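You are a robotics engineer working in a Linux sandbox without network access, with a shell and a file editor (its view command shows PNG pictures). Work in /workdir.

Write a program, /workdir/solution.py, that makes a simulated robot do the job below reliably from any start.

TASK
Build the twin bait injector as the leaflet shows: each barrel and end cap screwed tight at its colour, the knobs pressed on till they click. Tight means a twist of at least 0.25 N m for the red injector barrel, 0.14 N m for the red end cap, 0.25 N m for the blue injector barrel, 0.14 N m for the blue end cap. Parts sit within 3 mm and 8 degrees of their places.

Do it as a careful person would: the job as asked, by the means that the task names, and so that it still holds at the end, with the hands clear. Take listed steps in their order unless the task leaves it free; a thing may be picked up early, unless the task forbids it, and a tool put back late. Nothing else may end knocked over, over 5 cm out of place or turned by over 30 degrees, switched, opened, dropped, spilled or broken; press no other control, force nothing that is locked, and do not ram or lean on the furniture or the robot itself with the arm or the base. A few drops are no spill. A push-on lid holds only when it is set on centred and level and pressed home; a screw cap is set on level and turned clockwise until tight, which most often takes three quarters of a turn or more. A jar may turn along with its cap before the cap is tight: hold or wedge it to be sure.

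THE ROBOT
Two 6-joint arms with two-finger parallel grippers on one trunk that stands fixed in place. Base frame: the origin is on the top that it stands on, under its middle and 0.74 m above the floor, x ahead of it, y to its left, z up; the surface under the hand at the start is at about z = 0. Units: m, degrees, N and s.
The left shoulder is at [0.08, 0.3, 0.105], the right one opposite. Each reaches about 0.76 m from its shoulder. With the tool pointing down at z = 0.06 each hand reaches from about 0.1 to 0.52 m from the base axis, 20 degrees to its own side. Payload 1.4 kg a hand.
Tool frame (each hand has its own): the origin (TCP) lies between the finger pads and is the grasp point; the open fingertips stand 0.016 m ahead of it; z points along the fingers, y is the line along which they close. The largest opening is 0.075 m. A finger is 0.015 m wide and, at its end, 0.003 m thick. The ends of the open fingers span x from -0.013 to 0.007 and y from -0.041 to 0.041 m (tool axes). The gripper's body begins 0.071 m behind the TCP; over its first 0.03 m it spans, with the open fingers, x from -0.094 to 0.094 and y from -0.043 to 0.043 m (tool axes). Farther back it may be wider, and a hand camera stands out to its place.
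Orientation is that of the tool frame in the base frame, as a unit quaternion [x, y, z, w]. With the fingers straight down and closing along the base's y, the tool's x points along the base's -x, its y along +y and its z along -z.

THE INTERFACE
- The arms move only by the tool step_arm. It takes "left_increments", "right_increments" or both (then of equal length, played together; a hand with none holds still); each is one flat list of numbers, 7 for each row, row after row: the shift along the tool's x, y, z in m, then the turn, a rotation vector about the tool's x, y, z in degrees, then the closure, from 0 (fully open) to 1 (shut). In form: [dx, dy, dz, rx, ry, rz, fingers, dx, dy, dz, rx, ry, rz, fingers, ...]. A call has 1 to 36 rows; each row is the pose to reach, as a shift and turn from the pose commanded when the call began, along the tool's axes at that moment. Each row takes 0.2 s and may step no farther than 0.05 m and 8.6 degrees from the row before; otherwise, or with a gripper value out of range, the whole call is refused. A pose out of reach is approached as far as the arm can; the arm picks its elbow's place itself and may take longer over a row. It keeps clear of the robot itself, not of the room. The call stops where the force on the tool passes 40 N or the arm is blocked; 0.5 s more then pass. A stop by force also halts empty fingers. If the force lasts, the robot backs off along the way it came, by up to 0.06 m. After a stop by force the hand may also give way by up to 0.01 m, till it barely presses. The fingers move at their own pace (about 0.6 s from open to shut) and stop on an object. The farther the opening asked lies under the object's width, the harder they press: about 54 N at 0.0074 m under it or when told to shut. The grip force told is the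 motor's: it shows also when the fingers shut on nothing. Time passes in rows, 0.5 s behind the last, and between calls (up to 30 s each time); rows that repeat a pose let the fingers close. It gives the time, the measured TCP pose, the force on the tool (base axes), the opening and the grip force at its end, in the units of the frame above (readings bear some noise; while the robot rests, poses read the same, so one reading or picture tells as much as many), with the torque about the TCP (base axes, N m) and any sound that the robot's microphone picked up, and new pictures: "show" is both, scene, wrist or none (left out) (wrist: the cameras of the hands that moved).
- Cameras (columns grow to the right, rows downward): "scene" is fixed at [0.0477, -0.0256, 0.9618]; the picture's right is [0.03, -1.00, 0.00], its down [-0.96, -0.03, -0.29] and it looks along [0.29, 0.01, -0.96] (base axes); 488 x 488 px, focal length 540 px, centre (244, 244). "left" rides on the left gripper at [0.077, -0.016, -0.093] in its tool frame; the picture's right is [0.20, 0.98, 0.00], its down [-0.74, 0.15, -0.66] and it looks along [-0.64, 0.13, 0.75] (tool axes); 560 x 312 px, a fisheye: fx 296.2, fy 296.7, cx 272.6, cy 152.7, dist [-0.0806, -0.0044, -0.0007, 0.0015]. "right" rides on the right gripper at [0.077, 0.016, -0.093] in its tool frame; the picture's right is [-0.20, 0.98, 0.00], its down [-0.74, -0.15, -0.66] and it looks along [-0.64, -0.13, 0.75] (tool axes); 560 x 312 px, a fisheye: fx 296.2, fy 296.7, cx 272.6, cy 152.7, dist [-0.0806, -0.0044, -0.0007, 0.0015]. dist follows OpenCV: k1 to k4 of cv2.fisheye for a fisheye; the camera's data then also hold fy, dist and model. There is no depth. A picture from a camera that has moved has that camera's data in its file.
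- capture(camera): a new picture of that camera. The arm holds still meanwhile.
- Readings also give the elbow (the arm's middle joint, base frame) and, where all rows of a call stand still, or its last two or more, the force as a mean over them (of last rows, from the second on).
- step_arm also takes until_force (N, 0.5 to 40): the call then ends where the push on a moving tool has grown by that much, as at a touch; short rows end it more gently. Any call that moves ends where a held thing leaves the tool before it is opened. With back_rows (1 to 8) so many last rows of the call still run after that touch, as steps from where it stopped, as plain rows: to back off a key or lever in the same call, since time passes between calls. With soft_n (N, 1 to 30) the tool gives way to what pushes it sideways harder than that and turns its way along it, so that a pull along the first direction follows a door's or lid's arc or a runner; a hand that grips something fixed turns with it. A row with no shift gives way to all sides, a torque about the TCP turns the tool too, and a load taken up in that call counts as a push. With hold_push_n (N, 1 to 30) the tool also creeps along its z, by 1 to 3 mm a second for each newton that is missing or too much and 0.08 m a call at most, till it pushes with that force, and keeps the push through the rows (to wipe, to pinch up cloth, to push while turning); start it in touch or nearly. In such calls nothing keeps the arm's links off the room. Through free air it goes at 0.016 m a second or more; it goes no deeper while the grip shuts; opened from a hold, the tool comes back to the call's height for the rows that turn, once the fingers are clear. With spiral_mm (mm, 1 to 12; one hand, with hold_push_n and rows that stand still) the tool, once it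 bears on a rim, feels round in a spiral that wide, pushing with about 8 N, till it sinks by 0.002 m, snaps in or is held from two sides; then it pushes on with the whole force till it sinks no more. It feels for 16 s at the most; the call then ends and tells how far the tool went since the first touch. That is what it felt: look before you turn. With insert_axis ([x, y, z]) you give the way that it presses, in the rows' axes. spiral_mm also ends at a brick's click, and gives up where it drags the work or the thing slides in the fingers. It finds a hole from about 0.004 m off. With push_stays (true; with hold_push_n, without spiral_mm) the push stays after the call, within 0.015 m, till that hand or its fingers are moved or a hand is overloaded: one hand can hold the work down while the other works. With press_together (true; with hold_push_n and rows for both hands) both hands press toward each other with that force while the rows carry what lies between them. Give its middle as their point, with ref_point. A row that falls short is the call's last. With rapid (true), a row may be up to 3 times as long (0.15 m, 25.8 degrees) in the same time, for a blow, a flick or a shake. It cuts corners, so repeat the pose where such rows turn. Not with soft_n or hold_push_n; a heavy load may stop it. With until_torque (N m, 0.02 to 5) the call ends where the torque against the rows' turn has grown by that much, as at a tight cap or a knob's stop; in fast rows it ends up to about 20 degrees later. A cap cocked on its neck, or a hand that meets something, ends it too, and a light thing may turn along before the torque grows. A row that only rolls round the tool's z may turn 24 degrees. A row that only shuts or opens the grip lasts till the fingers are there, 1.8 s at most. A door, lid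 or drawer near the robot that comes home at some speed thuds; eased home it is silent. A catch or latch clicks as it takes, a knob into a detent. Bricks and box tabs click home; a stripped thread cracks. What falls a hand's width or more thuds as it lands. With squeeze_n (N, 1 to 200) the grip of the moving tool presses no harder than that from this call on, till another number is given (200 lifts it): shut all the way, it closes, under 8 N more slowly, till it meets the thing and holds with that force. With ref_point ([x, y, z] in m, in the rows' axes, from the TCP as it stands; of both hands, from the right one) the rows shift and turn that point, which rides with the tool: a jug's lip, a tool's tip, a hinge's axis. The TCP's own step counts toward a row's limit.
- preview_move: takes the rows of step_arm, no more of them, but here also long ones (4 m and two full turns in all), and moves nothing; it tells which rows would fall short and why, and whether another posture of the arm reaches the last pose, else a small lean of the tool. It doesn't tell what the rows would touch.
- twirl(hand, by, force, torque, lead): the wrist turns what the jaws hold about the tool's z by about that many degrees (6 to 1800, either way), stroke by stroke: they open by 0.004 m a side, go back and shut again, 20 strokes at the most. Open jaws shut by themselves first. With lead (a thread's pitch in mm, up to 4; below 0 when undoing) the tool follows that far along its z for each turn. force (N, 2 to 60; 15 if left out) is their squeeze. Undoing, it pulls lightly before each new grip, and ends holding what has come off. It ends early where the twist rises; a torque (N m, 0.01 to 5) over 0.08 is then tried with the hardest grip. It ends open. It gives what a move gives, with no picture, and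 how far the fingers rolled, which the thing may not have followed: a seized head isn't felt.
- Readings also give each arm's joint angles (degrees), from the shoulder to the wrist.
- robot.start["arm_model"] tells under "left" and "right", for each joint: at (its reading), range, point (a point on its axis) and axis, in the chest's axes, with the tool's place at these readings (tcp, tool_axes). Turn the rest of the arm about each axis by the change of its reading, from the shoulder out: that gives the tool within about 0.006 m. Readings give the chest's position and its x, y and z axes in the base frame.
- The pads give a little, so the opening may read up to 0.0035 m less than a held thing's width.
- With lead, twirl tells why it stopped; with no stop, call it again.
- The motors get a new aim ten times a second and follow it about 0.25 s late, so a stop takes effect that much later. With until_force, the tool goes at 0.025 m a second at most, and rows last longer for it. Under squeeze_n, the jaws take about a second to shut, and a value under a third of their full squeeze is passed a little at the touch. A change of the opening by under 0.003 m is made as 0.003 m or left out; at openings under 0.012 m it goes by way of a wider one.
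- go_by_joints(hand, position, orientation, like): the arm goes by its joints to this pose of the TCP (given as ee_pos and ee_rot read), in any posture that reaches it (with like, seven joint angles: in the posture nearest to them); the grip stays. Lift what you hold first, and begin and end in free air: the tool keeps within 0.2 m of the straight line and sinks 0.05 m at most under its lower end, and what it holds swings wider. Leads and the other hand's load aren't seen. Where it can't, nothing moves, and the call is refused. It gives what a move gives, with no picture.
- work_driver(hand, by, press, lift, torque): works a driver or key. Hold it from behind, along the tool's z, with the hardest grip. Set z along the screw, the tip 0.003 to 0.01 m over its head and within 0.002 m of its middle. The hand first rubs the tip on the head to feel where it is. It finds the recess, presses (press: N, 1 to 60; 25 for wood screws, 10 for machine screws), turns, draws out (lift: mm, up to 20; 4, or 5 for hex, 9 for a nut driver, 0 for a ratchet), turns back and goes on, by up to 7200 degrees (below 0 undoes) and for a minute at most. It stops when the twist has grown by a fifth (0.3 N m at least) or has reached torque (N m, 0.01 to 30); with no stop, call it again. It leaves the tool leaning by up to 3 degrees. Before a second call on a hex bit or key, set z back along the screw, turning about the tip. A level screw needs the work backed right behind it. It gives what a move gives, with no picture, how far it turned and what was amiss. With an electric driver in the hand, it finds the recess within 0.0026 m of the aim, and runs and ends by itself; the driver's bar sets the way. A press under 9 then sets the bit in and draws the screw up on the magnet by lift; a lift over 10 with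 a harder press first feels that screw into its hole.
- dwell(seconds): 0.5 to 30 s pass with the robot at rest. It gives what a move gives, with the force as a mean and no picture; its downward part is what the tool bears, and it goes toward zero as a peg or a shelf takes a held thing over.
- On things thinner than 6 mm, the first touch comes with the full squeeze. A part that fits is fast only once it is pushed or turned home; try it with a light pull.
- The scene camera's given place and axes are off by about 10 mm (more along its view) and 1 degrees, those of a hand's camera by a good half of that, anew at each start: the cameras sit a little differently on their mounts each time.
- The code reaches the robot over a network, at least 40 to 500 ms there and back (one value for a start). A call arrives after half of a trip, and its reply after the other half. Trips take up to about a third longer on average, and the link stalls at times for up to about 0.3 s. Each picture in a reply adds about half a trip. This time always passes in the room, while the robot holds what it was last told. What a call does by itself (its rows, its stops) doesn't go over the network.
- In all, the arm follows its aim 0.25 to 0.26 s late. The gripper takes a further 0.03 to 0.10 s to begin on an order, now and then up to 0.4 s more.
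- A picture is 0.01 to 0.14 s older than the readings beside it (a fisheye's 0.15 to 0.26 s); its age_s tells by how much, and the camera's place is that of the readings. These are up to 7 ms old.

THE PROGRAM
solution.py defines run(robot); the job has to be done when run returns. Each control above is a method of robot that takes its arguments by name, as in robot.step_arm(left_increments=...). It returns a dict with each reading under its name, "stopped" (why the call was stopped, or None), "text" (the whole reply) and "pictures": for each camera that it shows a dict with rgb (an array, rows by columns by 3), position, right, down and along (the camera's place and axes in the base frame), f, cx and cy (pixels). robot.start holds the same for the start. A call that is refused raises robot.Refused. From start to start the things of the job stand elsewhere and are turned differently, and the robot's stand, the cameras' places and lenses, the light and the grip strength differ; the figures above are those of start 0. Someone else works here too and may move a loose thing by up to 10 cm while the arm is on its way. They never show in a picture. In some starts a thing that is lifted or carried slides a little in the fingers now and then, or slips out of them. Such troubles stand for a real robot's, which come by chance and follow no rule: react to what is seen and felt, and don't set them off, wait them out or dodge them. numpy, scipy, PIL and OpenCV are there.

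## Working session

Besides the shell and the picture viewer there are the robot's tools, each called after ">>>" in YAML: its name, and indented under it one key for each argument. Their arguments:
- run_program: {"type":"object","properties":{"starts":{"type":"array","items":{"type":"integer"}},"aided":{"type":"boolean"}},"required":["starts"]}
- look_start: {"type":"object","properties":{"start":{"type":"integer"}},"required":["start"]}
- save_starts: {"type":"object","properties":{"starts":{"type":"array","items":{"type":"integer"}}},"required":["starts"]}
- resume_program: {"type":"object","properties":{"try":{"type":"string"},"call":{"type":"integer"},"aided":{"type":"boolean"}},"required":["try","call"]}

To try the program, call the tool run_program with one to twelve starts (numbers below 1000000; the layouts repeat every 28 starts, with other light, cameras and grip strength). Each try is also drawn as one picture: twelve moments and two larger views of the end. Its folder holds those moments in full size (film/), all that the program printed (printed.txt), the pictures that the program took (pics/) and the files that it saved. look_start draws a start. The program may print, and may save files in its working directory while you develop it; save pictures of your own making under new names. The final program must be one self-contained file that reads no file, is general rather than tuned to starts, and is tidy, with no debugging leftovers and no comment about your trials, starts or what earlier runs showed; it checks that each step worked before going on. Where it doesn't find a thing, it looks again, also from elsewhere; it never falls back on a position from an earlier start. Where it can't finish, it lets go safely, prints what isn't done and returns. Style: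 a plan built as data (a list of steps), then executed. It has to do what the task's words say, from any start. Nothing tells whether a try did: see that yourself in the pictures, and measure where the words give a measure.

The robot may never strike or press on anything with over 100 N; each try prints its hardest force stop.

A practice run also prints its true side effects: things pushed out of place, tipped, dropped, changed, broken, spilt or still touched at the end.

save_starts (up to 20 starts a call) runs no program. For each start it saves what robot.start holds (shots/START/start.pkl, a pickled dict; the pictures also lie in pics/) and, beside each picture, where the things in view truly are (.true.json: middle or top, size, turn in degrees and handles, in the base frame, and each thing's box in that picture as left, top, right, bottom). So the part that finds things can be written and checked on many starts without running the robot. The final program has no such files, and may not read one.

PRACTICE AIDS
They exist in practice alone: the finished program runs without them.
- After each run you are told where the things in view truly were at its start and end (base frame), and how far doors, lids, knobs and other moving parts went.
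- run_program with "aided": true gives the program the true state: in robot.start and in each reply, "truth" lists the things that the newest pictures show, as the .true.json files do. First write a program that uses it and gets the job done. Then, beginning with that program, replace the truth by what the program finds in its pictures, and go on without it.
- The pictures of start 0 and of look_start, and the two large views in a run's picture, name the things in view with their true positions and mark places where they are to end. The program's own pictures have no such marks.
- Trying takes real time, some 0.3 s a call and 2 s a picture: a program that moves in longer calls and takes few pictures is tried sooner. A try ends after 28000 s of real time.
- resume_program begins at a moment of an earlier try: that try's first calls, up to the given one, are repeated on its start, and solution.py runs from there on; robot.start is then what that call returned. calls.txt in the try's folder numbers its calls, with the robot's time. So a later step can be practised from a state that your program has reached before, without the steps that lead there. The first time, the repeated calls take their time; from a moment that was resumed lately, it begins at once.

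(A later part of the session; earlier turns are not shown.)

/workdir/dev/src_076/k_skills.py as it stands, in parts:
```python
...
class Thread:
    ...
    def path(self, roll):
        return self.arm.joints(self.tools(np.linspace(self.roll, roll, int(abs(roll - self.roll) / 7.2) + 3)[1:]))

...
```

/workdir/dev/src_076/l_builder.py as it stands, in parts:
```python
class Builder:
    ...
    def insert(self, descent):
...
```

View /workdir/v/a.png

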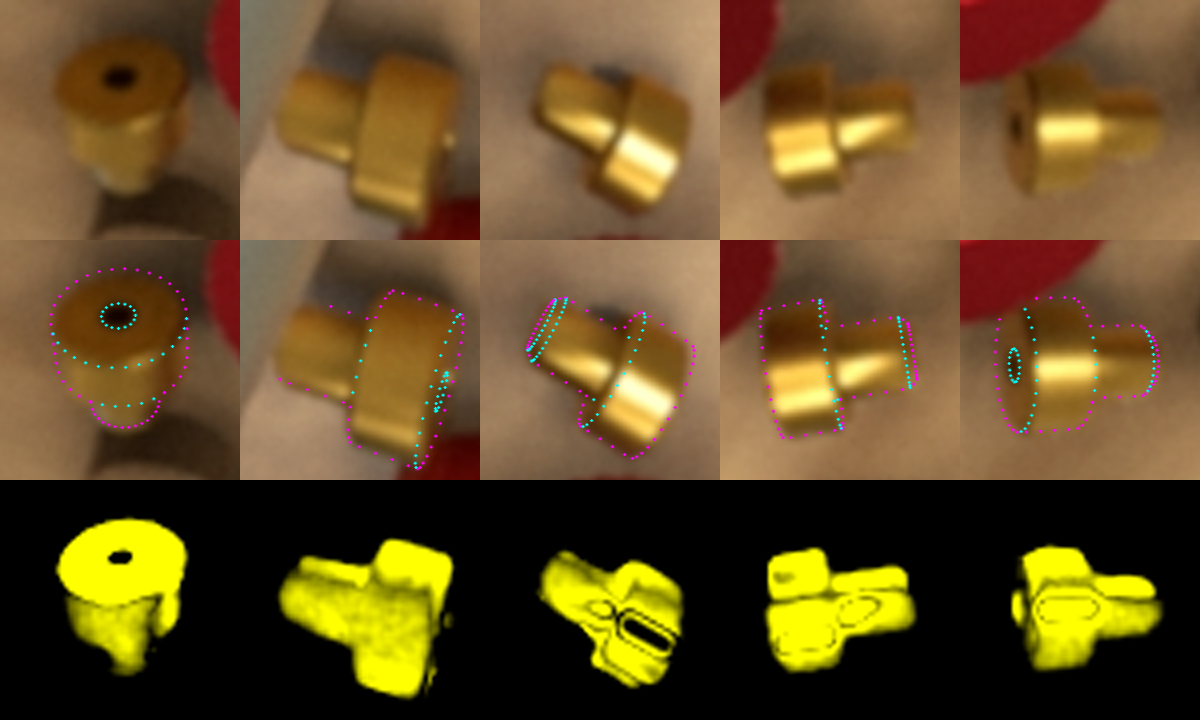

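```bash
cd /workdir; awk '$1>=157 && $1<=167' runs/077_start173/log.txt | cut -c1-200; cat src/d_calib.py | sed -n 1,192p; grep -h "inspect" runs/07[2-5]*/log.txt | awk '{print $5,$6,$7,$8,$9,$10,$11}' | grep insert | awk '{print $4,$5,$6}' | sort | column -c 200
```

```text
 157   371   69   seek insert at red 0.19 [394.14 355.5   11.99]
 157   371   73   seek insert at red 0.19 [394.14 355.5   11.99]
 159   386   74   look {'left board': 1.0} [206.5   39.61 -89.81]
 161   391   74   look {} [206.5   39.61 -89.81]
 161   391   76 inspect insert at red 2 0.36 0.3 [408.99 360.58  21.55] 90.49 -150.1
 163   396   76   look {} [206.5   39.61 -89.81]
 163   396   78 inspect insert at red 3 0.36 0.29 [408.47 362.32  20.4 ] 89.48 -144.99
 165   406   78   look {'left board': 1.0} [206.53  39.47 -89.81]
 165   406   80 inspect insert at red 4 0.31 0.29 [409.68 360.35  20.16] 86.86 -152.56
 167   411   80   look {'block': 1.0, 'left board': 0.98} [206.53  39.45 -89.81]
 167   411   82 inspect insert at red 5 0.35 0.26 [409.09 360.69  20.17] 86.75 -149.91
 167   411   85   seek insert at red 0.13 [394.14 355.5   11.99]


# ---------------------------------------------------------------- calibration

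SHOULDER = np.eye(6)[1]
FRICTION = np.array([0.3, 0.85, 0.8, 0.7, 0.62, 0.52])
LANDMARKS = {"block": BLOCK, "left board": board_shape(1), "right board": board_shape(-1)}


def leaning_back(torques):
    """From 0 to 1, how far an arm's weight has tipped its shoulder over to the other side of its play."""
    return ramp(torques[..., 1], 0.4, -0.6)


class Calibration:
    """One joint estimate of the arms' errors and of where the block and the boards stand.

    An arm's errors are its joints' offsets, their sag under weight and their play, its base's
    place and its camera's mount. Every picture that shows a landmark refines them.
    """
    ARM_MEAN = np.ravel([[0, 0.5, 0, 0, 0, 0], [0, 0.01, 0.1, 0.6, 1.1, 0], [-0.17, -0.06, -0.03, -0.05, -0.03, -0.07],
                         [0, 0, 0, 0, -0.7, 0], [0, 0, 0, 0, 0, 0]])
    ARM_SIGMA = np.ravel([[1.3, 1.3, 1.3, 2.5, 2.5, 2.5], [0.001, 0.03, 0.05, 0.3, 0.4, 0.3], [0.05] * 6,
                          [3, 3, 3, 0.4, 0.5, 0.1], [4, 4, 6, 0.4, 0.4, 0.4]])
    WOBBLE = np.array([0.3, 0.3, 0.3, 0.08, 0.08, 0.08])

    def __init__(self):
        sizes = {"left": 30, "right": 30, **{name: 3 for name in LANDMARKS}}
        ends = np.cumsum(list(sizes.values()))
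        self.index = {name: np.arange(end - size, end) for (name, size), end in zip(sizes.items(), ends)}
        self.state, self.covariance = np.zeros(ends[-1]), np.eye(ends[-1])
        for name in SIDES:
            self.reset(name, self.ARM_MEAN, self.ARM_SIGMA)
        self.known = set()

    def reset(self, name, mean, sigma):
        index = self.index[name]
        self.state[index] = mean
        self.covariance[index], self.covariance[:, index] = 0, 0
        self.covariance[index, index] = np.square(sigma)

    def loosen(self, name, sigma):
        self.covariance[self.index[name], self.index[name]] += np.square(sigma)

    def set_landmark(self, name, x, y, yaw, sigma):
        self.reset(name, (x, y, yaw), sigma)
        self.known.add(name)

    def pose_of(self, name):
        """A landmark's x, y and yaw."""
        return self.state[self.index[name]]

    def landmark(self, name, state=None):
        x, y, yaw = (self.state if state is None else state)[..., self.index[name]].T
        return shift(x, y) @ rz(yaw)

    def joint_error(self, name, q, strain, state):
        errors, torques = state[..., self.index[name]], weight_torques(SIDES[name], q)
        return (errors[..., :6] + errors[..., 6:12] * torques + errors[..., 12:18] * np.clip(strain / FRICTION, -1, 1)
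                - 0.9 * SHOULDER * leaning_back(torques)[..., None])

    def base(self, name, state):
        shoulder = shift(60, 300 * SIDES[name])
        return shoulder @ twist(state[..., self.index[name][18:24]]) @ inv(shoulder)

    def tool(self, name, q, strain=0.0, state=None):
        """Where the tool truly is at these joint readings."""
        state = self.state if state is None else state
        return self.base(name, state) @ forward(SIDES[name], q + self.joint_error(name, q, strain, state))

    def joints(self, name, tool):
        """The joint readings at which the tool truly has this pose."""
        q = inverse(SIDES[name], inv(self.base(name, self.state)) @ tool)
        return q - self.joint_error(name, q, 0.0, self.state)

    def mount(self, name, state=None):
        return MOUNTS[name] @ twist((self.state if state is None else state)[..., self.index[name][24:]])

    def place(self, shot, state, wobble=np.zeros(6)):
        """The tool's and the camera's pose for a shot; the wobble is what the errors leave unexplained."""
        tool = self.tool(shot.name, shot.q, shot.strain, state) @ twist(wobble)
        return tool, tool @ self.mount(shot.name, state)

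    def nearby(self, state):
        """The state itself, then the state with each entry nudged."""
        return state + 1e-3 * np.vstack([np.zeros(len(state)), np.eye(len(state))])

    def fit_fingers(self, shot):
        """Learns the camera's mount from the outline of the dark fingers before a bright background."""
        lines = [(FINGER_OUTLINE * [1, side, 1] + [0, side * shot.opening / 2, 0])[::side] for side in (1, -1)]
        samples = [(p, unit(b - a)) for line in lines for a, b in zip(line, line[1:]) for p in along(a, b, 2.5)]
        points, tangents = (np.array(column) for column in zip(*samples))
        state, prior = self.state.copy(), np.linalg.inv(self.covariance)
        for reach in (30, 20, 10, 5, 3, 2):
            views = inv(self.mount(shot.name, self.nearby(state)))
            uv = shot.project(apply(views, points))
            normal = unit(shot.project(apply(views[0], points + 0.1 * tangents)) - uv[0])[:, ::-1] * [1, -1]
            steps = np.arange(-reach - 1, reach + 1.1, 0.5)
            profile = shot.colours(uv[0][:, None] + steps[:, None] * normal[:, None]).mean(2)
            contrast = profile[:, 2:] - profile[:, :-2]
            if reach > 3:
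                contrast *= 600 / (np.maximum(profile[:, :-2], 0) + 10) ** 1.5
            offset, strength = best_peaks(contrast, steps[1:-1], 2 * reach)
            found = (strength > 8) & shot.in_frame(uv[0])
            rows = np.sum((uv[1:] - uv[0]) * normal, 2).T / 1e-3
            step, information = robust_step([(rows[found], offset[found])], prior, state - self.state, reach)
            state += step
        support = np.sum(np.abs(offset[found]) < 1) / shot.in_frame(uv[0]).sum()
        if support > 0.6:
            self.state, self.covariance = state, np.linalg.inv(information)
        return support

    def update(self, shots, things):
        """Fits the landmarks in the shots and settles the shots' poses.

        Things are (shape, pose) that may hide landmarks. Each shot is told, for each landmark that is
        well in its sight, what share of its edges was found.
        """
        pairs = []
        for shot in shots:
            shot.shares = {}
            shot.settle(*self.place(shot, self.state))
            others = [(shape, inv(shot.camera) @ pose) for shape, pose in things + fingers_at(shot.tool, shot.opening)]
            for name in sorted(self.known):
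                view = inv(shot.camera) @ self.landmark(name)
                if norm(view[:3, 3]) < 450 and len(shot.visible_edges(LANDMARKS[name], view, others)[0]) > 35:
                    pairs.append((shot, name, others))
        self.absorb(shots, pairs)
        if len(shots) == 1 and shots[0].shares.get("block", 1) < 0.75 and self.reconsider(pairs[0]):
            self.absorb(shots, pairs[:1])

    def absorb(self, shots, pairs):
        """Takes in what the (shot, landmark, screens) show, leaving out those that do not fit.

        A board that seems to leap in a single shot has had its edges mixed up.
        """
        count = len(self.state)
        while pairs:
            unknowns, information, found = self.fit_landmarks(shots, pairs, self.covariance)
            for k, (shot, name, _) in enumerate(pairs):
                leap = norm((unknowns[:count] - self.state)[self.index[name][:2]])
                shot.shares[name] = found[k] = 0.0 if len(shots) == 1 and name != "block" and leap > 5 else found[k]
            if min(found) > 0.55:
                self.state, self.covariance = unknowns[:count], np.linalg.inv(information)[:count, :count]
                for shot, wobble in zip(shots, unknowns[count:].reshape(-1, 6)):
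                    shot.settle(*self.place(shot, self.state, wobble))
                break
            pairs = [pair for pair, share in zip(pairs, found) if share > min(min(found) + 0.1, 0.55)]

    def reconsider(self, pair):
        """The edges of a landmark that fits poorly may have been mixed up; true if a place close by fits clearly better."""
        shot, name, _ = pair
        doubts, arm = np.zeros(len(self.state)), self.index[shot.name]
        doubts[arm[:24]] = self.ARM_SIGMA[:24] * np.repeat([0.4, 0.5, 0, 1], 6)
        doubts[self.index[name]], doubts[self.index[f"{shot.name} board"]] = (1, 1, 0.7), (3, 3, 1)
        covariance, starts = self.covariance + np.diag(doubts ** 2), np.tile(self.state, (10, 1))
        starts[1:, arm[18:21]] += apply(rz(np.arange(0, 360, 40)), [9, 0, 0])
        fits = [self.fit_landmarks([shot], [pair], covariance, start) for start in starts]
        unknowns, _, (share,) = max(fits, key=lambda fit: fit[2])
        better = share > max(shot.shares[name] + 0.12, 0.7)
        log("   reconsider", shot.name, shot.shares[name], share, better, (unknowns[:len(doubts)] - self.state)[np.r_[arm[18:21], self.index[name]]])
        if better:
            self.state, self.covariance = unknowns[:len(doubts)], covariance
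        return better

    def fit_landmarks(self, shots, pairs, doubts, start=None):
        """The state and the shots' wobbles that fit best, their information, and the share found for each pair."""
        count = len(self.state)
        mean = np.concatenate([self.state, np.zeros(6 * len(shots))])
        wobbles = [self.WOBBLE * (1 + 5 * leaning_back(weight_torques(SIDES[shot.name], shot.q))) for shot in shots]
        covariance = np.diag(np.concatenate([np.zeros(count), *wobbles]) ** 2)
        covariance[:count, :count] = doubts
        unknowns, prior = mean.copy(), np.linalg.inv(covariance)
        if start is not None:
            unknowns[:count] = start

        def measure(shot, name, others, reach):
            columns = np.concatenate([np.arange(count), count + 6 * shots.index(shot) + np.arange(6)])
            states = self.nearby(unknowns[columns])
            views = inv(self.place(shot, states, states[:, count:])[1]) @ self.landmark(name, states)
            change = np.zeros((6, len(unknowns)))
            change[:, columns] = untwist(inv(views[0]) @ views[1:]).T / 1e-3
            rows, offsets, sought = shot.edges(LANDMARKS[name], views[0], reach, others)
            return rows @ change, offsets, sought

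        rows = np.vstack([measure(*pair, 6)[0] for pair in pairs])
        doubt = np.sqrt(np.percentile(np.sum(rows @ covariance * rows, 1), 90)) if len(rows) else 10
        for reach in [r for r in (30, 24, 18, 12, 8) if r < (4 * doubt if start is None else 10)] + [5, 3, 2, 1.5]:
            found = [measure(*pair, reach) for pair in pairs]
            step, information = robust_step([group[:2] for group in found], prior, unknowns - mean, reach)
            unknowns += step
        return unknowns, information, [np.sum(np.abs(offsets) < 0.7) / max(sought, 30) for _, offsets, sought in found]bash: column: command not found
```

```bash
cd /workdir; cat src/l_builder.py
```

```text
class Builder:
    """The skills that the plan's steps call on."""

    def __init__(self, robot):
        self.bench = Bench(robot)

    def look_around(self):
        self.bench.wake()
        self.bench.survey()

    def block_moves(self):
        """Ways to carry the block to a handy place with room around it, or else nearer to one; the best first."""
        bench = self.bench
        obstacles, start = bench.obstacles("block"), bench.calibration.pose_of("block")
        handy = [(x, y, yaw) for x in (198, 210, 222) for y in range(-45, 46, 15) for yaw in (-102, -90, -78, 78, 90, 102)]
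        nearer = [start + (x, y, yaw) for x in (-110, -80, -50) for y in (-40, 0, 40) for yaw in (-30, 0, 30)]
        for goals in np.array(handy, float), np.array(nearer):
            poses = shift(*goals[:, :2].T) @ rz(goals[:, 2])
            cells = ((apply(poses, BLOCK_SKIN)[..., :2] - CORNER) // CELL).astype(int)
            room = obstacles.distances(1)[cells[..., 0], cells[..., 1]].min(1)
            turns = wrap(goals[:, 2] - start[2])
            merits = (np.minimum(room, 60) / 12 - np.abs(goals[:, 0] - 212) / 30 - np.abs(goals[:, 1]) / 25
                      - np.abs(np.abs(wrap(goals[:, 2])) - 90) / 30 - np.abs(turns) / 90 - (wrap(goals[:, 2]) > 0))
            order = np.argsort(-merits)
            for k in order[room[order] > 12][:60]:
                for height in (24, 45, 70):
                    share = np.linspace(0, 1, int(max(norm(goals[k, :2] - start[:2]) / 12, abs(turns[k]) / 5)) + 4)
                    x, y, yaw = (start + np.outer((1 - np.cos(np.pi * share)) / 2, [*goals[k, :2] - start[:2], turns[k]])).T
                    way = shift(x, y, height) @ rz(yaw)
                    if obstacles.clearance(apply(way, BLOCK_SKIN), 14).min() < 7:
                        continue
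                    for grip, arm in product(BLOCK_GRIPS, bench.arms_for(start)):
                        q = arm.joints(np.concatenate([[bench.block], way, [poses[k]]]) @ grip)
                        if (joint_room(q).min() > 5 and q[:, 2].min() > 35
                                and arm.room(q, hand_cloud(arm.side, 66), obstacles, 8).min() >= 7):
                            yield arm, grip, way

    def move_block(self, arm, grip, way):
        bench, calibration = self.bench, self.bench.calibration
        way = inv(bench.block) @ way
        bench.use(arm).opening = 66
        arm.hover(bench.block @ grip, 60, bench.obstacles())
        self.watch_block(arm)
        arm.glide(shift(z=6) @ bench.block @ grip, rest=0)
        arm.settle(bench.block @ grip, 1.5, 2)
        arm.jaws(0, 200)
        if abs(arm.width - BLOCK_WIDTH) > 5:
            raise Failure("the block was not gripped")
        tools, held = bench.block @ way @ grip, inv(arm.tool) @ bench.block
        lift = shift(z=np.linspace(-way[0, 2, 3], 0, 8))
        carried = np.concatenate([lift @ tools[0], tools, lift[::-1] @ tools[-1], np.repeat(lift[:1] @ tools[-1], 4, 0)])
        bearing = np.interp(np.arange(len(carried)), [-1, 3, len(carried) - 6, len(carried) - 1], [0, 1, 1, 0])
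        try:
            arm.follow(arm.joints(carried), force=BLOCK_WEIGHT * np.outer(bearing, UP))
        except Failure:
            arm.glide(shift(z=grip[2, 3] - arm.tool[2, 3]) @ arm.tool, step=5)
            raise
        finally:
            pose = arm.tool @ held
            calibration.set_landmark("block", *pose[:2, 3], heading(pose[:3, 0]), (5, 5, 3))
        log("  set down", calibration.pose_of("block"))
        arm.jaws(66)
        arm.rise(90)
        bench.view(arm, apply(bench.block, BLOCK.centre), 220, but=["block"])
        self.watch_block(arm)

    def bring_block(self):
        """Sets the block down where both arms can work on it."""
        for _ in range(3):
            if block_is_handy(*self.bench.calibration.pose_of("block")):
                return
            move = next(self.block_moves(), None)
            if move is None:
                break
            log("block", move[0].name, untwist(move[1]), self.bench.calibration.pose_of("block"), untwist(move[2][-1]))
            self.move_block(*move)
        raise Failure("the block could not be brought to a handy place")

    def study_block(self):
        """Looks at the block from several sides with each hand, which tunes both arms to the place of the work."""
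        self.bench.round_the_block()

    def watch_block(self, arm):
        """Makes sure that the block is where it is thought to be, with the other hand's help if need be."""
        bench = self.bench
        shot = bench.look(arm)
        if not shot.shows("block"):
            shot = bench.view(arm.mate, apply(bench.block, BLOCK.centre), 220, but=["block", *bench.parts.values()], slant=55)
            bench.use(arm)
        if not shot.shows("block"):
            raise Failure("the block is not where it was")

    def take(self, part, transfer):
        bench, kind, arm = self.bench, part.kind, self.bench.use(transfer.arm)
        tool, planned, arm.opening = transfer.start @ inv(transfer.grip), part.pose, transfer.opening
        top = apply(part.pose, kind.rim)[:, 2].max()
        arm.hover(tool, max(top + 32 - tool[2, 3], 30), bench.obstacles())
        if not bench.confirm(part, [bench.look(arm)], (2, 2, 0.8, 1, 1, 2), (6, 3, 2, 1.5)):
            raise Failure(f"the {part.name} is not where it was")
        part.pose = kind.levelled(part.pose)
        log("take", part.name, part.score, untwist(kind.motion(planned, part.pose))[3:], part.centre - apply(planned, kind.shape.centre))
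        tool = kind.motion(planned, part.pose) @ tool
        (self.pinch_wall if kind.name == "ring" else self.grasp)(arm, part, tool)
        log("  gripped", arm.width, arm.force, transfer.width, untwist(inv(transfer.grip) @ arm.grip))
        if not -5 < arm.width - transfer.width < 3 or arm.force < 1:
            raise Failure(f"the {part.name} was not gripped")
        arm.held, arm.held_width, part.handled = part, arm.width, True
        if kind.name == "ring":
            arm.hoist(4)
        self.lift_out(arm)
        self.watch_held(arm, [bench.look(arm)])

    def lift_out(self, arm):
        """Lifts the held part off whatever it stands on or sits in."""
        part = arm.held
        place = (inv(self.bench.seat(part)) @ arm.tool @ arm.grip)[:3, 3]
        engaged = HANDLING[part.kind.name].entry + 12 - place[2] if norm(place[:2]) < 15 else 0
        arm.rise(arm.tool[2, 3] + max(engaged, 35), step=6, rest=4)

    def grasp(self, arm, part, tool):
        arm.glide(shift(z=6) @ tool, step=6, rest=0)
        arm.settle(tool, 1.0, 4)
        arm.grip = between_fingers(inv(arm.tool) @ part.pose, part.kind)
        arm.jaws(0, HANDLING[part.kind.name].squeeze)

    def pinch_wall(self, arm, part, tool):
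        """Lowers the fingers astride a ring's wall till they touch down, and closes them on it."""
        arm.glide(shift(z=9) @ tool, step=6, rest=0)
        arm.settle(tool, 0.7, 6, 3)
        arm.dip(5.5)
        arm.grip = inv(tool) @ part.pose
        arm.jaws(RING_WALL - 2.1, HANDLING["ring"].squeeze)

    def watch_held(self, arm, shots):
        """Measures how the held part sits in the fingers."""
        part, tool = arm.held, arm.tool
        doubt = (1.5, 0.7, 2, 4, 4, 0.5) if part.kind.name == "ring" else (1.3, 0.5, 1.3, 0.5, 2.5, 0.5)
        others = self.bench.things(part) + arm.hand()

        def measure(shots):
            return refit_pose(part.kind.shape, tool @ arm.grip, shots, others, doubt, tool[:3, :3],
                              lambda pose: inside_pad(apply(inv(tool) @ pose, part.kind.skin)).max() > 0)

        pose, share = measure(shots)
        if share < 0.55 and len(shots) > 1:
            alone = measure(shots[:1])
            pose, share = alone if alone[1] > share + 0.1 else (pose, share)
        log("  held", share, untwist(inv(arm.grip) @ inv(tool) @ pose))
        if share < 0.4:
            raise Failure(f"the {part.name} is not seen in the fingers")
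        part.pose, arm.grip = pose, inv(tool) @ pose

    def carry(self, arm, station):
        """Brings the held part over a station; gives the pose for it there and the opening to let it go with."""
        width = arm.width + 1
        for higher in (0, 2, 4):
            raised = station.moved_to(shift(z=higher) @ station.pose)
            _, pose, opening = raised.best(arm.grip, width, raised.promise(arm.grip[None], np.array([width]))[0], 0.3)
            if pose is not None:
                above = shift(z=station.rise - higher) @ pose @ inv(arm.grip)
                arm.hover(above, 15, station.obstacles, rest=0)
                arm.glide(above, step=5)
                return pose, opening
        raise NoWay(f"the {arm.held.name} cannot be set down with this grip")

    def let_go(self, arm, opening):
        part, part.pose = arm.held, arm.tool @ arm.grip
        arm.jaws(opening)
        arm.held = None
        arm.rise(max(arm.tool[2, 3], apply(part.pose, part.kind.rim)[:, 2].max()) + 32, step=6, rest=4)

    def set_down(self, arm, station):
        pose, opening = self.carry(arm, station)
        with suppress(Failure):
            self.watch_held(arm, [self.bench.look(arm)])
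        arm.glide(shift(z=6) @ pose @ inv(arm.grip), step=5)
        arm.glide(shift(z=-1.5) @ pose @ inv(arm.grip), step=2, push=1)
        arm.held.brought = False
        self.let_go(arm, opening)

    def sight(self, arm, part, height=None):
        """Pictures of a part at the block from both hands, brought in line with the parts that it goes onto.

        With a height, the free hand first finds a place from which it sees the part so far above its seat.
        """
        bench, watcher = self.bench, arm.mate
        shots = [bench.look(arm)]
        if height is not None:
            ends = apply(bench.seat(part), [[x * (not part.kind.round), 0, height] for x in (-BOSS_X, BOSS_X)])
            guides = [bench.parts[name] for group in part.guides[:1] for name in group]
            with suppress(NoWay):
                shots.append(bench.view(watcher, ends[np.argmax(ends[:, 1] * watcher.side)], 190, shots, [part, *guides], 65,
                                        (-70, -45, -20, 20)))
        if len(shots) < 2:
            shots.append(bench.look(watcher))
        if shots[1].askew and not shots[0].askew:
            log("  (askew)", shots[1].shares)
            shots.pop()
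        if not any([self.align(shot, part) or shot.shows("block") for shot in shots]):
            raise Failure("the block is not where it was")
        return shots

    def align(self, shot, part):
        """Corrects the place of a shot's camera by the first group of the part's guides that it shows; true if it shows one."""
        bench = self.bench
        hands = [shape for arm in bench.arms.values() for shape in arm.hand()]
        for group in part.guides:
            guides = [bench.parts[name] for name in group if bench.parts[name].pose is not None]
            fits = [fit_pose(guide.kind.shape, guide.pose, [shot], bench.things(guide) + hands,
                             (0.8, 0.8, 0.5, 0.2, 0.2, 0.1), (3, 2, 1.5), slack=0.01) for guide in guides]
            errors = [pose[:3, 3] - guide.pose[:3, 3] for guide, (pose, share) in zip(guides, fits) if share > 0.4]
            log("  guides", np.array([share for _, share in fits]), errors, round(shot.shares.get("block", 0), 2))
            if errors:
                shot.settle(*shift(*-np.mean(errors, 0)) @ np.array([shot.tool, shot.camera]))
                return True
        return False

    def line_up(self, arm, station):
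        """Brings the held part over its seat and measures its grip; gives the descent and the opening to let go with."""
        part = arm.held
        pose, opening = self.carry(arm, station)
        descent = Descent(self.bench, arm, pose)
        self.watch_held(arm, self.sight(arm, part, HANDLING[part.kind.name].entry + 8))
        return descent, opening

    def pass_gate(self, descent, gate):
        """Lowers the held part through a tight fit by sight; where it lands on the rim, it tries around."""
        arm, handling = descent.arm, HANDLING[descent.part.kind.name]
        play, engaged = handling.play, gate < handling.gates[0]
        arm.glide(descent.tool(gate + (3 if engaged else 8)), step=4, rest=3 * engaged)
        for attempt in range(10):
            descent.settle(gate, 1.0, 1, 3.5)
            self.watch_held(arm, self.sight(arm, descent.part))
            if angle_between(arm.grip[:3, 2], descent.first_grip[:3, 2]) > 12:
                raise Failure(f"the {descent.part.name} has turned in the fingers")
            descent.aside = apply(rz(137 * attempt), [play * np.clip(attempt - 1, 0, 4) ** 0.5, 0, 0])[:2]
            descent.settle(gate, 0.45 * play, 7, 3.5)
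            arm.dip(descent.height - gate + 5, arm.grip[:3, 3])
            log("  dipped", gate, descent.height - gate, untwist(inv(descent.tool(descent.height)) @ arm.tool))
            if descent.height < gate - 2.5:
                return
            self.bench.calibration.loosen("block", (0.3, 0.3, 0.2))
        raise Failure(f"the {descent.part.name} does not go into its place")

    def insert(self, descent):
        handling = HANDLING[descent.part.kind.name]
        if handling.entry > handling.gates[0]:
            descent.settle(handling.entry, 1.5, 3, 4)
        for gate in handling.gates:
            self.pass_gate(descent, gate)
        descent.arm.glide(descent.tool(handling.drop), step=3, push=1)
        log("  lowered", descent.height - handling.drop, untwist(inv(descent.tool(descent.height)) @ descent.arm.tool))
        if not descent.part.kind.round and descent.height > 4:
            raise Failure(f"the {descent.part.name} jams on its way down")

    def press_home(self, descent):
        """Presses the held part down ever harder; true once it is heard to click."""
        arm, clicked = descent.arm, False
        arm.jaws(0, 200)
        for force in (6, 12, 16, 20, 24, 28, 32):
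            arm.follow([arm.joints(descent.tool(descent.height - 1))], rest=3, force=-force * UP)
            clicked = any(sound in arm.reply.get("heard", "") for sound in ("snap", "click"))
            log("  press", force, descent.height, arm.reply.get("heard"))
            if clicked:
                break
        arm.play([arm.q + arm.loading(arm.q, 0 * UP)] * 3)
        return clicked

    def hang(self, descent):
        """Centres a ring over its boss, as low as the finger inside it clears the insert, and drops it.

        The ring may cling to that finger, so the jaws are worked till they shut on nothing.
        """
        arm = descent.arm

        def lowest():
            return INSERT_TOP + 2.8 - apply(descent.tool(0), FINGERTIPS)[2]

        arm.glide(descent.tool(lowest() + 7), step=4, rest=0)
        descent.settle(lowest() + 2, 1.0, 1, 0)
        self.watch_held(arm, self.sight(arm, descent.part))
        descent.settle(lowest(), 0.4, 9, 0)
        for _ in range(3):
            arm.jaws(RING_WALL + 8.4)
            arm.jaws(RING_WALL - 2.1)
            log("  worked", arm.width, arm.force)
            if arm.force < 3:
                break

    def seated(self, part, arm, proud=0.0, tolerance=1.7):
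        """Whether the part is seen on its seat, or so much proud of it; where it is seen is noted."""
        bench, seen, least, fitted = self.bench, None, 0.45, None
        bench.calibration.loosen("block", (0.5, 0.5, 0.3))
        for height in (None, part.kind.shape.centre[2]):
            part.fitted, part.pose = part.seat @ shift(z=proud), bench.seat(part) @ shift(z=proud)
            try:
                shots = self.sight(arm, part, height)
            except Failure:
                if height is None:
                    continue
                raise
            others = bench.things(part) + arm.hand() + arm.mate.hand()

            def coloured(pose):
                return tint(part.kind.shape, pose, shots, others) > 0.15

            pose, share = refit_pose(part.kind.shape, part.pose, shots, others, (0.7, 0.7, 2, 3, 3, 1), possible=coloured)
            off = inv(bench.seat(part)) @ pose
            log("check", part.name, share, untwist(off), truth_of(part))
            if share > least and coloured(pose):
                seen, least = pose, max(share - 0.1, 0.45)
                upright = norm(off[:2, 2]) < max(0.08, 2 / part.kind.shape.radius)
                clear = share > 0.55 or part.kind.name != "ring"
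                if clear and upright and norm(off[:2, 3]) < 2.5 and -2.5 < off[2, 3] < proud + tolerance:
                    fitted = part.seat @ shift(z=np.clip(off[2, 3], 0, proud))
                    break
        part.fitted, part.pose = fitted, seen
        bench.use(arm)
        return fitted is not None

    def press_ring(self, arm, part):
        """Pushes a ring that sits askew on its boss down, with the fingers astride the boss; true once it is seated.

        A ring that still lies over the top of the boss is first pressed level, with the fingers on that top.
        """
        bench = self.bench
        for attempt in range(3):
            if part.pose is None or norm(part.centre[:2] - bench.seat(part)[:2, 3]) > 5 or abs(part.pose[2, 2]) < 0.8:
                break
            on_top = attempt > 0 or apply(part.pose, part.kind.rim)[:, 2].max() > BOSS_TOP + 3
            tools = (shift(*bench.seat(part)[:2, 3], BOSS_TOP + 17 + 3 * on_top)
                     @ rz(heading(part.pose[:3, 2]) + np.array([90, -90, 60, -60, 120, -120])) @ DOWN)
            tool, arm.opening = tools[np.argmax(joint_room(arm.joints(tools)) > 4)], 23 if on_top else 28
            arm.hover(tool, 20, bench.obstacles(part))
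            self.sight(arm, part, 15)
            tool[:2, 3] = bench.seat(part)[:2, 3]
            arm.settle(tool, 0.5, 6, 5)
            if on_top:
                for _ in range(3):
                    arm.dip(4)
                    log("   levelled", (arm.tool - tool)[:3, 3])
                arm.jaws(28.5)
            for _ in range(3):
                arm.dip(5)
                log("   pressed", (arm.tool - tool)[:3, 3])
            arm.rise(INSERT_TOP + 35, step=6, rest=4)
            if self.seated(part, arm):
                return True
        return False

    def best_thread(self, part):
        """The way of turning a part that gives the longest strokes."""
        threads = []
        for arm in self.bench.arms_for(part.centre):
            with suppress(NoWay):
                threads.append(Thread(self.bench, arm, part))
        if not threads:
            raise NoWay(f"no hand has room to turn the {part.name}")
        return max(threads, key=lambda thread: thread.last - thread.first + 0.8 * part.centre[1] * thread.arm.side)

    def screw(self, name, twist):
        """Turns a part clockwise, stroke by stroke, until it withstands the twist."""
        bench, part, turned, tight = self.bench, self.bench.parts[name], 0, False
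        thread = self.best_thread(part)
        arm = bench.use(thread.arm)
        log("screw", part.name, arm.name, thread.first, thread.last, thread.easiest)
        arm.opening = thread.width + 11
        arm.hover(thread.tools(thread.first), thread.hover, bench.obstacles())
        self.watch_block(arm)
        arm.glide(arm.raised(thread.tools(thread.first), 28), step=6, rest=0)
        arm.glide(thread.tools(thread.first), step=5)
        while turned < 1800 and not tight:
            thread.grip(thread.first, 25)
            free = thread.stroke()
            turned += max(thread.roll - thread.first, 30)
            log("  stroke", free, thread.roll, turned, untwist(inv(thread.tools(thread.roll)) @ arm.tool))
            thread.release()
            if not free:
                thread.grip(thread.easiest, 200)
                tight = thread.tighten(twist)
                arm.play([arm.q] * 2)
                thread.release()
        arm.rise(arm.tool[2, 3] + thread.hover, step=6, rest=4)
        if not (self.seated(part, arm, tolerance=2.8) and tight):
            raise Failure(f"the {name} is not screwed home")

    def fetch(self, part, in_sight):
        """Gets a part into a hand in a grip that serves to fit it; gives the transfer."""
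        left_alone = [part]
        for attempt in range(6):
            if attempt or not in_sight:
                self.bench.locate(part)
            try:
                transfer = plan_transfer(self.bench, part, moves=attempt)
            except NoWay:
                left_alone.append(self.make_room(part, left_alone))
                continue
            log("plan", part.name, transfer.arm.name, transfer.merit, transfer.sink.watch, transfer.sink.pose[:3, 3], untwist(transfer.grip))
            self.take(part, transfer)
            if transfer.sink.watch:
                return transfer
            self.set_down(transfer.arm, transfer.sink)
        raise Failure(f"the {part.name} could not be taken the right way")

    def make_room(self, part, but):
        """Moves the loose part that crowds this one most to a free place; gives that part."""
        def crowding(other):
            rim = apply(other.pose, other.kind.rim)
            return np.max((rim[:, 2] - max(part.centre[2] - 25, 0)) / (norm(rim[:, :2] - part.centre[:2]) + 20))

        others = [other for other in self.bench.parts.values()
                  if other not in but and other.pose is not None and other.fitted is None and crowding(other) > 0.35]
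        for other in sorted(others, key=crowding, reverse=True):
            log("make room", other.name, crowding(other))
            with suppress(NoWay):
                self.bench.locate(other)
                transfer = plan_transfer(self.bench, other, to_seat=False)
                break
        else:
            raise NoWay(f"no grip was found for the {part.name}")
        self.take(other, transfer)
        self.set_down(transfer.arm, transfer.sink)
        return other

    def look_at_seat(self, part):
        """Looks whether an earlier try has left a part on its seat."""
        bench, seat = self.bench, self.bench.seat(part)
        arm = bench.use(bench.arms_for(seat[:3, 3])[0])
        bench.view(arm, apply(seat, part.kind.shape.centre), 170, but=[part], heights=(0, -40))
        return self.seated(part, arm, HANDLING[part.kind.name].proud) or part.kind.name == "ring" and self.press_ring(arm, part)

    def fit(self, name):
        """Puts a part on its seat."""
        part, perched = self.bench.parts[name], False
        if part.brought:
            elsewhere = part.pose
            if self.look_at_seat(part):
                return
            perched = part.pose is not None
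            part.pose = part.pose if perched else elsewhere
        transfer = self.fetch(part, perched and self.bench.setbacks % 3 > 0)
        part.brought = True
        arm, kind = transfer.arm, part.kind.name
        descent, opening = self.line_up(arm, transfer.sink)
        (self.hang if kind == "ring" else self.insert)(descent)
        clicked = kind == "knob" and self.press_home(descent)
        self.let_go(arm, opening)
        if self.seated(part, arm, HANDLING[kind].proud) or clicked and self.seated(part, arm, 2):
            return
        if kind == "ring" and self.press_ring(arm, part):
            return
        raise Failure(f"the {name} does not sit in its place")

    def put_aside(self, arm):
        """Sets the held part down on the bare table."""
        part, obstacles = arm.held, self.bench.obstacles(beside=arm.mate)
        tilts = (0, 90, 180, 45, 135) if part.kind.round else (0, 50, 130, 180, 90)
        for height, tilt, spot in product((0, 6, 12), tilts, free_spots(arm, obstacles, 3)):
            slack = 15 if part.kind.round and tilt % 180 else HANDLING[part.kind.name].slack
            for way in ways_to_lie(part.kind, tilt):
                with suppress(NoWay):
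                    pose = shift(z=height) @ resting(part.kind, spot, way, tilt)
                    return self.set_down(arm, Station(arm, part.kind, pose, obstacles, slack=slack))
        raise NoWay(f"no place was found for the {part.name}")

    def clear_hands(self):
        """Empties the hands safely and takes them away from the work, the less engaged one first."""
        bench, work = self.bench, self.bench.block[:3, 3]
        for arm in sorted(bench.arms.values(), key=lambda arm: (arm.held is not None, -norm(arm.tool[:3, 3] - work))):
            if arm.held and not arm.still_holds():
                arm.held.pose, arm.held = None, None
            if arm.held:
                self.lift_out(arm)
                self.put_aside(arm)
            elif np.abs(arm.aim - mirrored(PARK, arm.side)).max() > 3:
                arm.jaws(max(arm.opening, arm.width + 10))
                arm.rise(min(arm.tool[2, 3] + 70, 215), step=6, rest=4)
            bench.park(arm)

    def recover(self):
        """Starts afresh after a mishap."""
        self.clear_hands()
        for arm in self.bench.arms.values():
            arm.tracked, arm.trim = False, TRIM
            arm.retrack()
        if self.bench.surveyed:
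            self.bench.resurvey()
```

```bash
cd /workdir; for f in runs/07[0-5]*/log.txt; do echo "$(basename $(dirname $f)): $(grep "inspect insert" $f | awk '{printf "%s:%s/%s@%d ", $8,$9,$10,$(NF-1)}')"; done; echo; for f in runs/07[0-5]*/log.txt; do echo "$(basename $(dirname $f)): $(grep "seek insert" $f | awk '{printf "%s ", $8}')"; done; echo; echo "inspect with 4+ shots:"; grep -h "inspect" runs/07[0-5]*/log.txt | awk '{for(i=5;i<=NF;i++) if ($i ~ /^[2-5]$/) {if ($i>=4) print; break}}' | cut -c1-120 | sed 's/  */ /g' | head -60; grep -n "rests\|lying" src/*.py
```

```text
070_start95: 
071_start105: 2:0.63/0.49@1 2:0.74/0.42@2 
071_start106: 2:0.75/0.45@2 2:0.13/0.07@2 2:0.41/0.19@1 3:0.49/0.31@2 4:0.57/0.21@2 
071_start107: 2:0.65/0.45@3 2:0.77/0.47@2 
071_start108: 2:0.77/0.51@1 2:0.73/0.45@2 
071_start114: 2:0.73/0.39@1 2:0.8/0.28@179 2:0.62/0.47@91 2:0.65/0.39@87 
071_start115: 2:0.82/0.28@179 2:0.67/0.37@66 2:-0.5/-0.5@176 2:0.83/0.45@179 2:0.72/0.21@89 2:0.74/0.58@88 2:0.74/0.6@88 2:0.74/0.58@88 2:0.73/0.56@88 2:0.67/0.25@90 2:0.69/0.25@90 2:0.71/0.21@89 2:0.72/0.46@87 
071_start117: 2:0.57/0.32@89 2:0.66/0.59@88 3:0.66/0.41@88 2:0.71/0.47@2 2:0.73/0.48@2 2:0.76/0.53@2 2:0.68/0.39@3 
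071_start120: 2:0.73/0.35@1 2:0.82/0.48@179 2:0.62/0.37@69 
071_start125: 2:0.49/0.45@45 3:0.48/0.43@50 4:0.39/0.35@65 5:0.58/0.36@64 2:0.77/0.46@1 2:0.73/0.4@2 
071_start128: 2:0.7/0.43@3 2:0.72/0.47@2 
071_start137: 2:0.76/0.44@2 2:0.7/0.45@66 
071_start138: 2:0.53/0.3@2 3:0.37/0.24@0 4:0.3/0.21@4 5:0.43/0.25@3 2:0.43/0.31@2 3:0.49/0.29@2 4:0.44/0.23@2 5:0.45/0.25@1 2:0.58/0.27@2 2:0.75/0.46@2 
074_start140: 2:0.79/0.45@2 2:0.76/0.43@2 
074_start142: 2:0.76/0.43@0 2:0.78/0.3@179 2:0.72/0.47@64 
074_start143: 2:0.49/0.42@178 3:0.19/0.14@178 2:0.84/0.32@178 2:0.67/0.59@87 3:0.62/0.43@87 2:0.67/0.46@64 2:0.84/0.31@179 2:0.84/0.3@179 2:0.47/0.46@82 3:0.73/0.48@66 2:0.57/0.42@62 2:0.74/0.44@91 2:0.76/0.2@65 
074_start145: 2:0.53/0.43@56 3:0.57/0.37@88 2:0.75/0.44@64 2:0.67/0.44@2 2:-0.24/-0.25@95 2:0.63/0.18@64 2:0.27/0.22@137 3:0.23/0.11@66 2:0.31/0.11@148 3:0.26/0.12@65 4:0.01/-0.09@70 2:0.41/0.12@3 3:0.39/0.19@3 4:0.37/0.13@3 5:0.38/0.17@2 2:0.74/0.17@65 2:-0.11/-0.15@64 2:0.78/0.46@63 2:0.17/0.16@170 2:0.29/0.28@150 3:0.55/0.37@68 
074_start148: 2:0.77/0.48@1 2:0.8/0.48@179 2:0.51/0.41@50 3:0.68/0.37@66 
074_start149: 2:0.7/0.4@2 2:0.8/0.48@1 
074_start153: 2:0.58/0.44@66 3:0.64/0.46@66 2:0.7/0.44@2 2:0.68/0.46@1 2:0.55/0.41@0 3:0.56/0.37@0 
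074_start156: 2:0.68/0.45@2 2:0.74/0.49@1 
074_start159: 2:0.74/0.43@2 2:0.79/0.5@65 2:0.8/0.41@179 2:0.51/0.45@43 3:0.72/0.4@66 
074_start162: 2:0.59/0.42@2 2:0.68/0.43@2 
074_start165: 2:0.68/0.48@2 2:0.68/0.5@67 
074_start166: 2:0.7/0.45@3 2:0.73/0.45@2 
075_start145: 2:0.54/0.34@69 3:0.35/0.26@87 4:0.57/0.38@66 2:0.48/0.33@70 3:0.51/0.29@65 4:0.56/0.29@65 2:0.44/0.44@5 3:0.74/0.44@65 

070_start95: 
071_start105: 0.62 0.69 
071_start106: 0.64 0.56 0.13 0.45 
071_start107: 0.71 0.51 
071_start108: 0.61 0.51 
071_start114: 0.57 0.55 
071_start115: 0.58 0.54 0.78 
071_start117: 0.52 0.38 
071_start120: 0.69 0.45 
071_start125: 0.52 0.49 0.35 
071_start128: 0.6 0.6 
071_start137: 0.39 0.35 
071_start138: 0.55 0.22 0.48 0.34 0.24 0.18 0.18 0.24 0.24 0.19 0.19 0.21 0.29 
074_start140: 0.57 0.51 
074_start142: 0.53 0.52 
074_start143: 0.56 0.54 0.08 0.42 
074_start145: 0.5 0.29 0.54 0.49 0.42 0.38 0.26 0.2 0.28 0.13 0.2 0.2 0.24 0.24 0.22 0.22 0.22 0.22 0.22 0.22 
074_start148: 0.67 0.27 
074_start149: 0.49 0.28 
074_start153: 0.51 0.47 0.44 
074_start156: 0.66 0.54 
074_start159: 0.59 0.59 0.52 
074_start162: 0.6 0.5 
074_start165: 0.55 0.45 
074_start166: 0.67 0.54 
075_start145: 0.33 

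inspect with 4+ shots:
 806 2138 101 inspect link 4 0.55 0 [ 231.15 -304.27 20.4 ] 0.11 168.81
 259 562 65 inspect insert at blue 4 0.57 0.21 [ 505.94 -188.15 0.57] 2.23 142.0
 822 1885 99 inspect link 4 0.53 0.25 [ 177.26 -389.64 20.76] 0.1 -78.3
 71 158 28 inspect insert at red 4 0.39 0.35 [355.68 -29.98 5.54] 65.42 95.65
 73 162 29 inspect insert at red 5 0.58 0.36 [354.94 -28.49 5.46] 64.89 94.42
 807 2102 112 inspect link 4 0.5 0.25 [ 289.45 -250.19 20.52] 0.34 151.75
 906 2338 122 inspect link 4 0.35 0 [ 294.45 -248.21 22.8 ] 89.97 -8.32
 908 2343 123 inspect link 5 0.33 0.0 [ 302.44 -249.32 22.84] 89.81 171.6
 924 2387 131 inspect link 4 0.35 -0.07 [ 295.33 -248.43 22.59] 89.82 -8.45
 926 2392 132 inspect link 5 0.34 0 [ 295.25 -248.5 22.67] 89.48 -8.54
1199 3064 178 inspect link 4 0.38 -0.26 [ 621.59 -221.3 6.22] 25.58 -90.11
1201 3068 179 inspect link 5 0.14 0.03 [ 647.15 -185.66 7.37] 6.03 -88.65
1209 3094 183 inspect link 4 0.26 -0.01 [ 661.95 -220.78 5.49] 27.88 -90.2
1211 3099 183 inspect link 5 0.3 -0.14 [ 671.69 -220.99 5.46] 27.82 -90.52
1219 3128 188 inspect link 4 0.3 0.02 [ 638.4 -221.51 5.74] 18.49 -90.76
1221 3134 189 inspect link 5 0.15 -0.07 [ 659.35 -185.43 1.61] 1.53 69.07
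1286 3304 204 inspect link 4 0.25 -0.03 [ 647.7 -221.85 7.21] 30.17 -90.67
1288 3308 205 inspect link 5 0.31 0.1 [ 602.97 -220.61 5.24] 17.31 -90.46
1300 3344 211 inspect link 4 0.39 0 [ 603.75 -220. 4.89] 29.03 -89.8
1302 3349 212 inspect link 5 0.47 0 [ 600.59 -219.77 3.7 ] 28.71 -88.89
 873 1950 105 inspect link 4 0.5 0.13 [ 184.62 -277.29 20.58] 0.64 17.71
 875 1953 106 inspect link 5 0.51 0.17 [ 184.5 -277.38 20.49] 0.5 9.53
 117 256 35 inspect insert at red 4 0.3 0.21 [355.26 436.76 6.24] 4.5 114.01
 119 261 37 inspect insert at red 5 0.43 0.25 [357.62 436.78 4.3 ] 3.27 -166.23
 127 283 42 inspect insert at red 4 0.44 0.23 [355.05 437.22 5.13] 2.06 -179.27
 129 290 43 inspect insert at red 5 0.45 0.25 [354.32 437.48 4.77] 1.96 152.06
 402 865 101 inspect ring at red 4 0.53 0 [299.63 387.53 22.72] 0.98 99.96
1478 3273 230 inspect knob at red 4 0.47 0.42 [414.41 172.38 12.12] 83.66 98.29
1480 3281 233 inspect knob at red 5 0.56 0.44 [411.78 192.93 14.15] 92.99 -84.29
 887 2020 177 inspect knob at red 4 0.48 0.44 [410.79 188.31 12.26] 91.72 -158.23
 889 2028 180 inspect knob at red 5 0.53 0.51 [395.85 193.4 11.65] 87.12 -60.53
 962 2230 235 inspect knob at red 4 0.48 0.46 [397.03 193.51 11.66] 85.69 -64.14
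 964 2236 239 inspect knob at red 5 0.64 0.48 [398.87 194.01 10.82] 81.82 -76.33
 325 816 176 inspect insert at red 4 0.01 -0.09 [ 413.98 -210.42 15.21] 70.76 153.28
 333 844 185 inspect insert at red 4 0.37 0.13 [ 356.02 -178.54 12.11] 3.13 133.96
 335 852 188 inspect insert at red 5 0.38 0.17 [ 356.04 -178.54 12. ] 2.87 128.91
1059 2494 230 inspect knob at blue 4 0.51 0.49 [ 225.97 -526.6 13.48] 96.81 -16.71
1061 2500 232 inspect knob at blue 5 0.74 0.46 [ 224.99 -530.02 11.88] 90.44 0.81
 913 2128 196 inspect link 4 0.59 0.33 [ 186.63 -277.05 21.03] 0.81 12.6
 950 2354 250 inspect knob at red 4 0.52 0.45 [321.58 156.72 1.65] 1.67 20.48
 952 2360 252 inspect knob at red 5 0.69 0.56 [321.64 156.63 1.29] 1.19 31.27
 217 516 23 inspect insert at red 4 0.57 0.38 [226.15 102.03 13.74] 66.8 151.8
 245 608 50 inspect insert at red 4 0.56 0.29 [226.08 101.81 13.55] 65.59 152.21
src/b_shapes.py:99:    """A parts board with its pegs, sockets and rests."""
src/h_parts.py:7:    """What parts of one sort share: their shape, their tilt when lying, and how far their colour can be trusted."""
src/h_parts.py:9:    def __init__(self, name, shape, lying=None, round=True, symmetric=False, matt=1.0):
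src/h_parts.py:11:        self.rests = np.array([0, 180] + ([lying] if lying else []))
src/h_parts.py:150:              - 0.05 * ramp(np.abs(angle_between(pose[:3, 2], UP) - kind.rests).min(), 4, 12) for pose, share in fits]
src/j_grips.py:18:    Until it is screwed or pressed home, it rests `proud` of its seat.
src/j_grips.py:231:        relay = [(kind.rests[-1], 9)] if kind.name == "insert" and slope > kind.rests[-1] + 10 else []
src/j_grips.py:243:    for (grips, widths, tilts, merits), rests in ways_to_take(part, on_peg, moves, to_seat and moves + bench.setbacks > 0):
src/j_grips.py:251:        for tilt, loss in rests:
```

```bash
cd /workdir; python3 - <<'E'
import sys; sys.path.insert(0,'/workdir/dev')
from ed import *
import inspect as _i, ed; print(_i.getsource(ed))
E
sed -n 215,261p src/j_grips.py
```

```text
def sub(path, old, new, count=1):
    path = '/workdir/src/' + path; t = open(path).read(); assert old in t, (path, old[:60]); open(path, 'w').write(t.replace(old, new, count))
def cut(path, start, end, new):
    path = '/workdir/src/' + path; t = open(path).read(); i = t.index(start); j = t.index(end, i) if end else len(t); open(path, 'w').write(t[:i] + new + t[j:])

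    return Station(arm, part.kind, shift(z=handling.drop) @ seat, obstacles, handling.entry - handling.drop + 10, watch=True)


def ways_to_take(part, on_peg, moves, desperate):
    """Sets of grips for a part as it lies, each with the tilts that it may be laid down at and their losses.

    A part that is upside down is first laid on its side, which is less welcome after each move; one on
    its side is stood up. A bar on its edge is leaned over so far that it falls flat.
    """
    kind, slope = part.kind, angle_between(part.pose[:3, 2], UP)
    if kind.name == "ring":
        slope *= slope > 26
        yield wall_grips(on_peg, slope), [(slope, 5)]
    elif not kind.round:
        yield (edge_grips(kind), [(52, 5)]) if slope > 55 else (grip_options(kind), [(0, 5)])
    else:
        relay = [(kind.rests[-1], 9)] if kind.name == "insert" and slope > kind.rests[-1] + 10 else []
        yield grip_options(kind), [(0, 5), *relay, (90, 13 + 3 * moves)]
        if desperate and kind.name in ("insert", "knob"):
            yield rough_grips(kind, part.pose), [(slope, 5)]


def plan_transfer(bench, part, to_seat=True, moves=0):
    """The next move of a part: to its seat if a grip serves for that, else to a better pose on the table."""
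    kind, best = part.kind, Transfer()
    on_peg = kind.name == "ring" and bench.on_peg(part)
    obstacles = bench.obstacles(part)
    part.pose = shift(z=max(0.3 - apply(part.pose, kind.rim)[:, 2].min(), 0)) @ part.pose
    for (grips, widths, tilts, merits), rests in ways_to_take(part, on_peg, moves, to_seat and moves + bench.setbacks > 0):
        sources = [Station(arm, kind, part.pose, obstacles) for arm in bench.arms_for(part.centre)]
        sources = [(source, source.promise(grips, widths) - 1.5 * rank + bench.whim(len(source.poses)))
                   for rank, source in enumerate(sources)]
        fitting = np.where(np.abs(tilts) <= HANDLING[kind.name].tilt, merits - np.abs(tilts) / 25, -np.inf)
        for source, from_here in sources if to_seat else ():
            sink = seat_station(source.arm, part, bench.seat(part), obstacles)
            best = best_transfer(grips, widths, fitting, from_here, source, sink, best)
        for tilt, loss in rests:
            later = (np.abs(np.abs(tilts) - (tilt - 38)) < 9) & (tilt > 0 and not kind.symmetric)
            for source, from_here in sources if best.merit < 2 - loss else ():
                for spot, way in product(free_spots(source.arm, obstacles, 3), ways_to_lie(kind, tilt)):
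                    there = (source.arm, kind, resting(kind, spot, way, tilt), obstacles)
                    sink = Station(*there, slack=15 if tilt == 90 else HANDLING[kind.name].slack)
                    onward = Station(*there).ease(grips[later], widths[later], merits[later]) if later.any() else 0
                    best = best_transfer(grips, widths, merits + onward - loss, from_here, source, sink, best)
        if best.arm:
            return best
    raise NoWay(f"no grip was found for the {part.name}")
```

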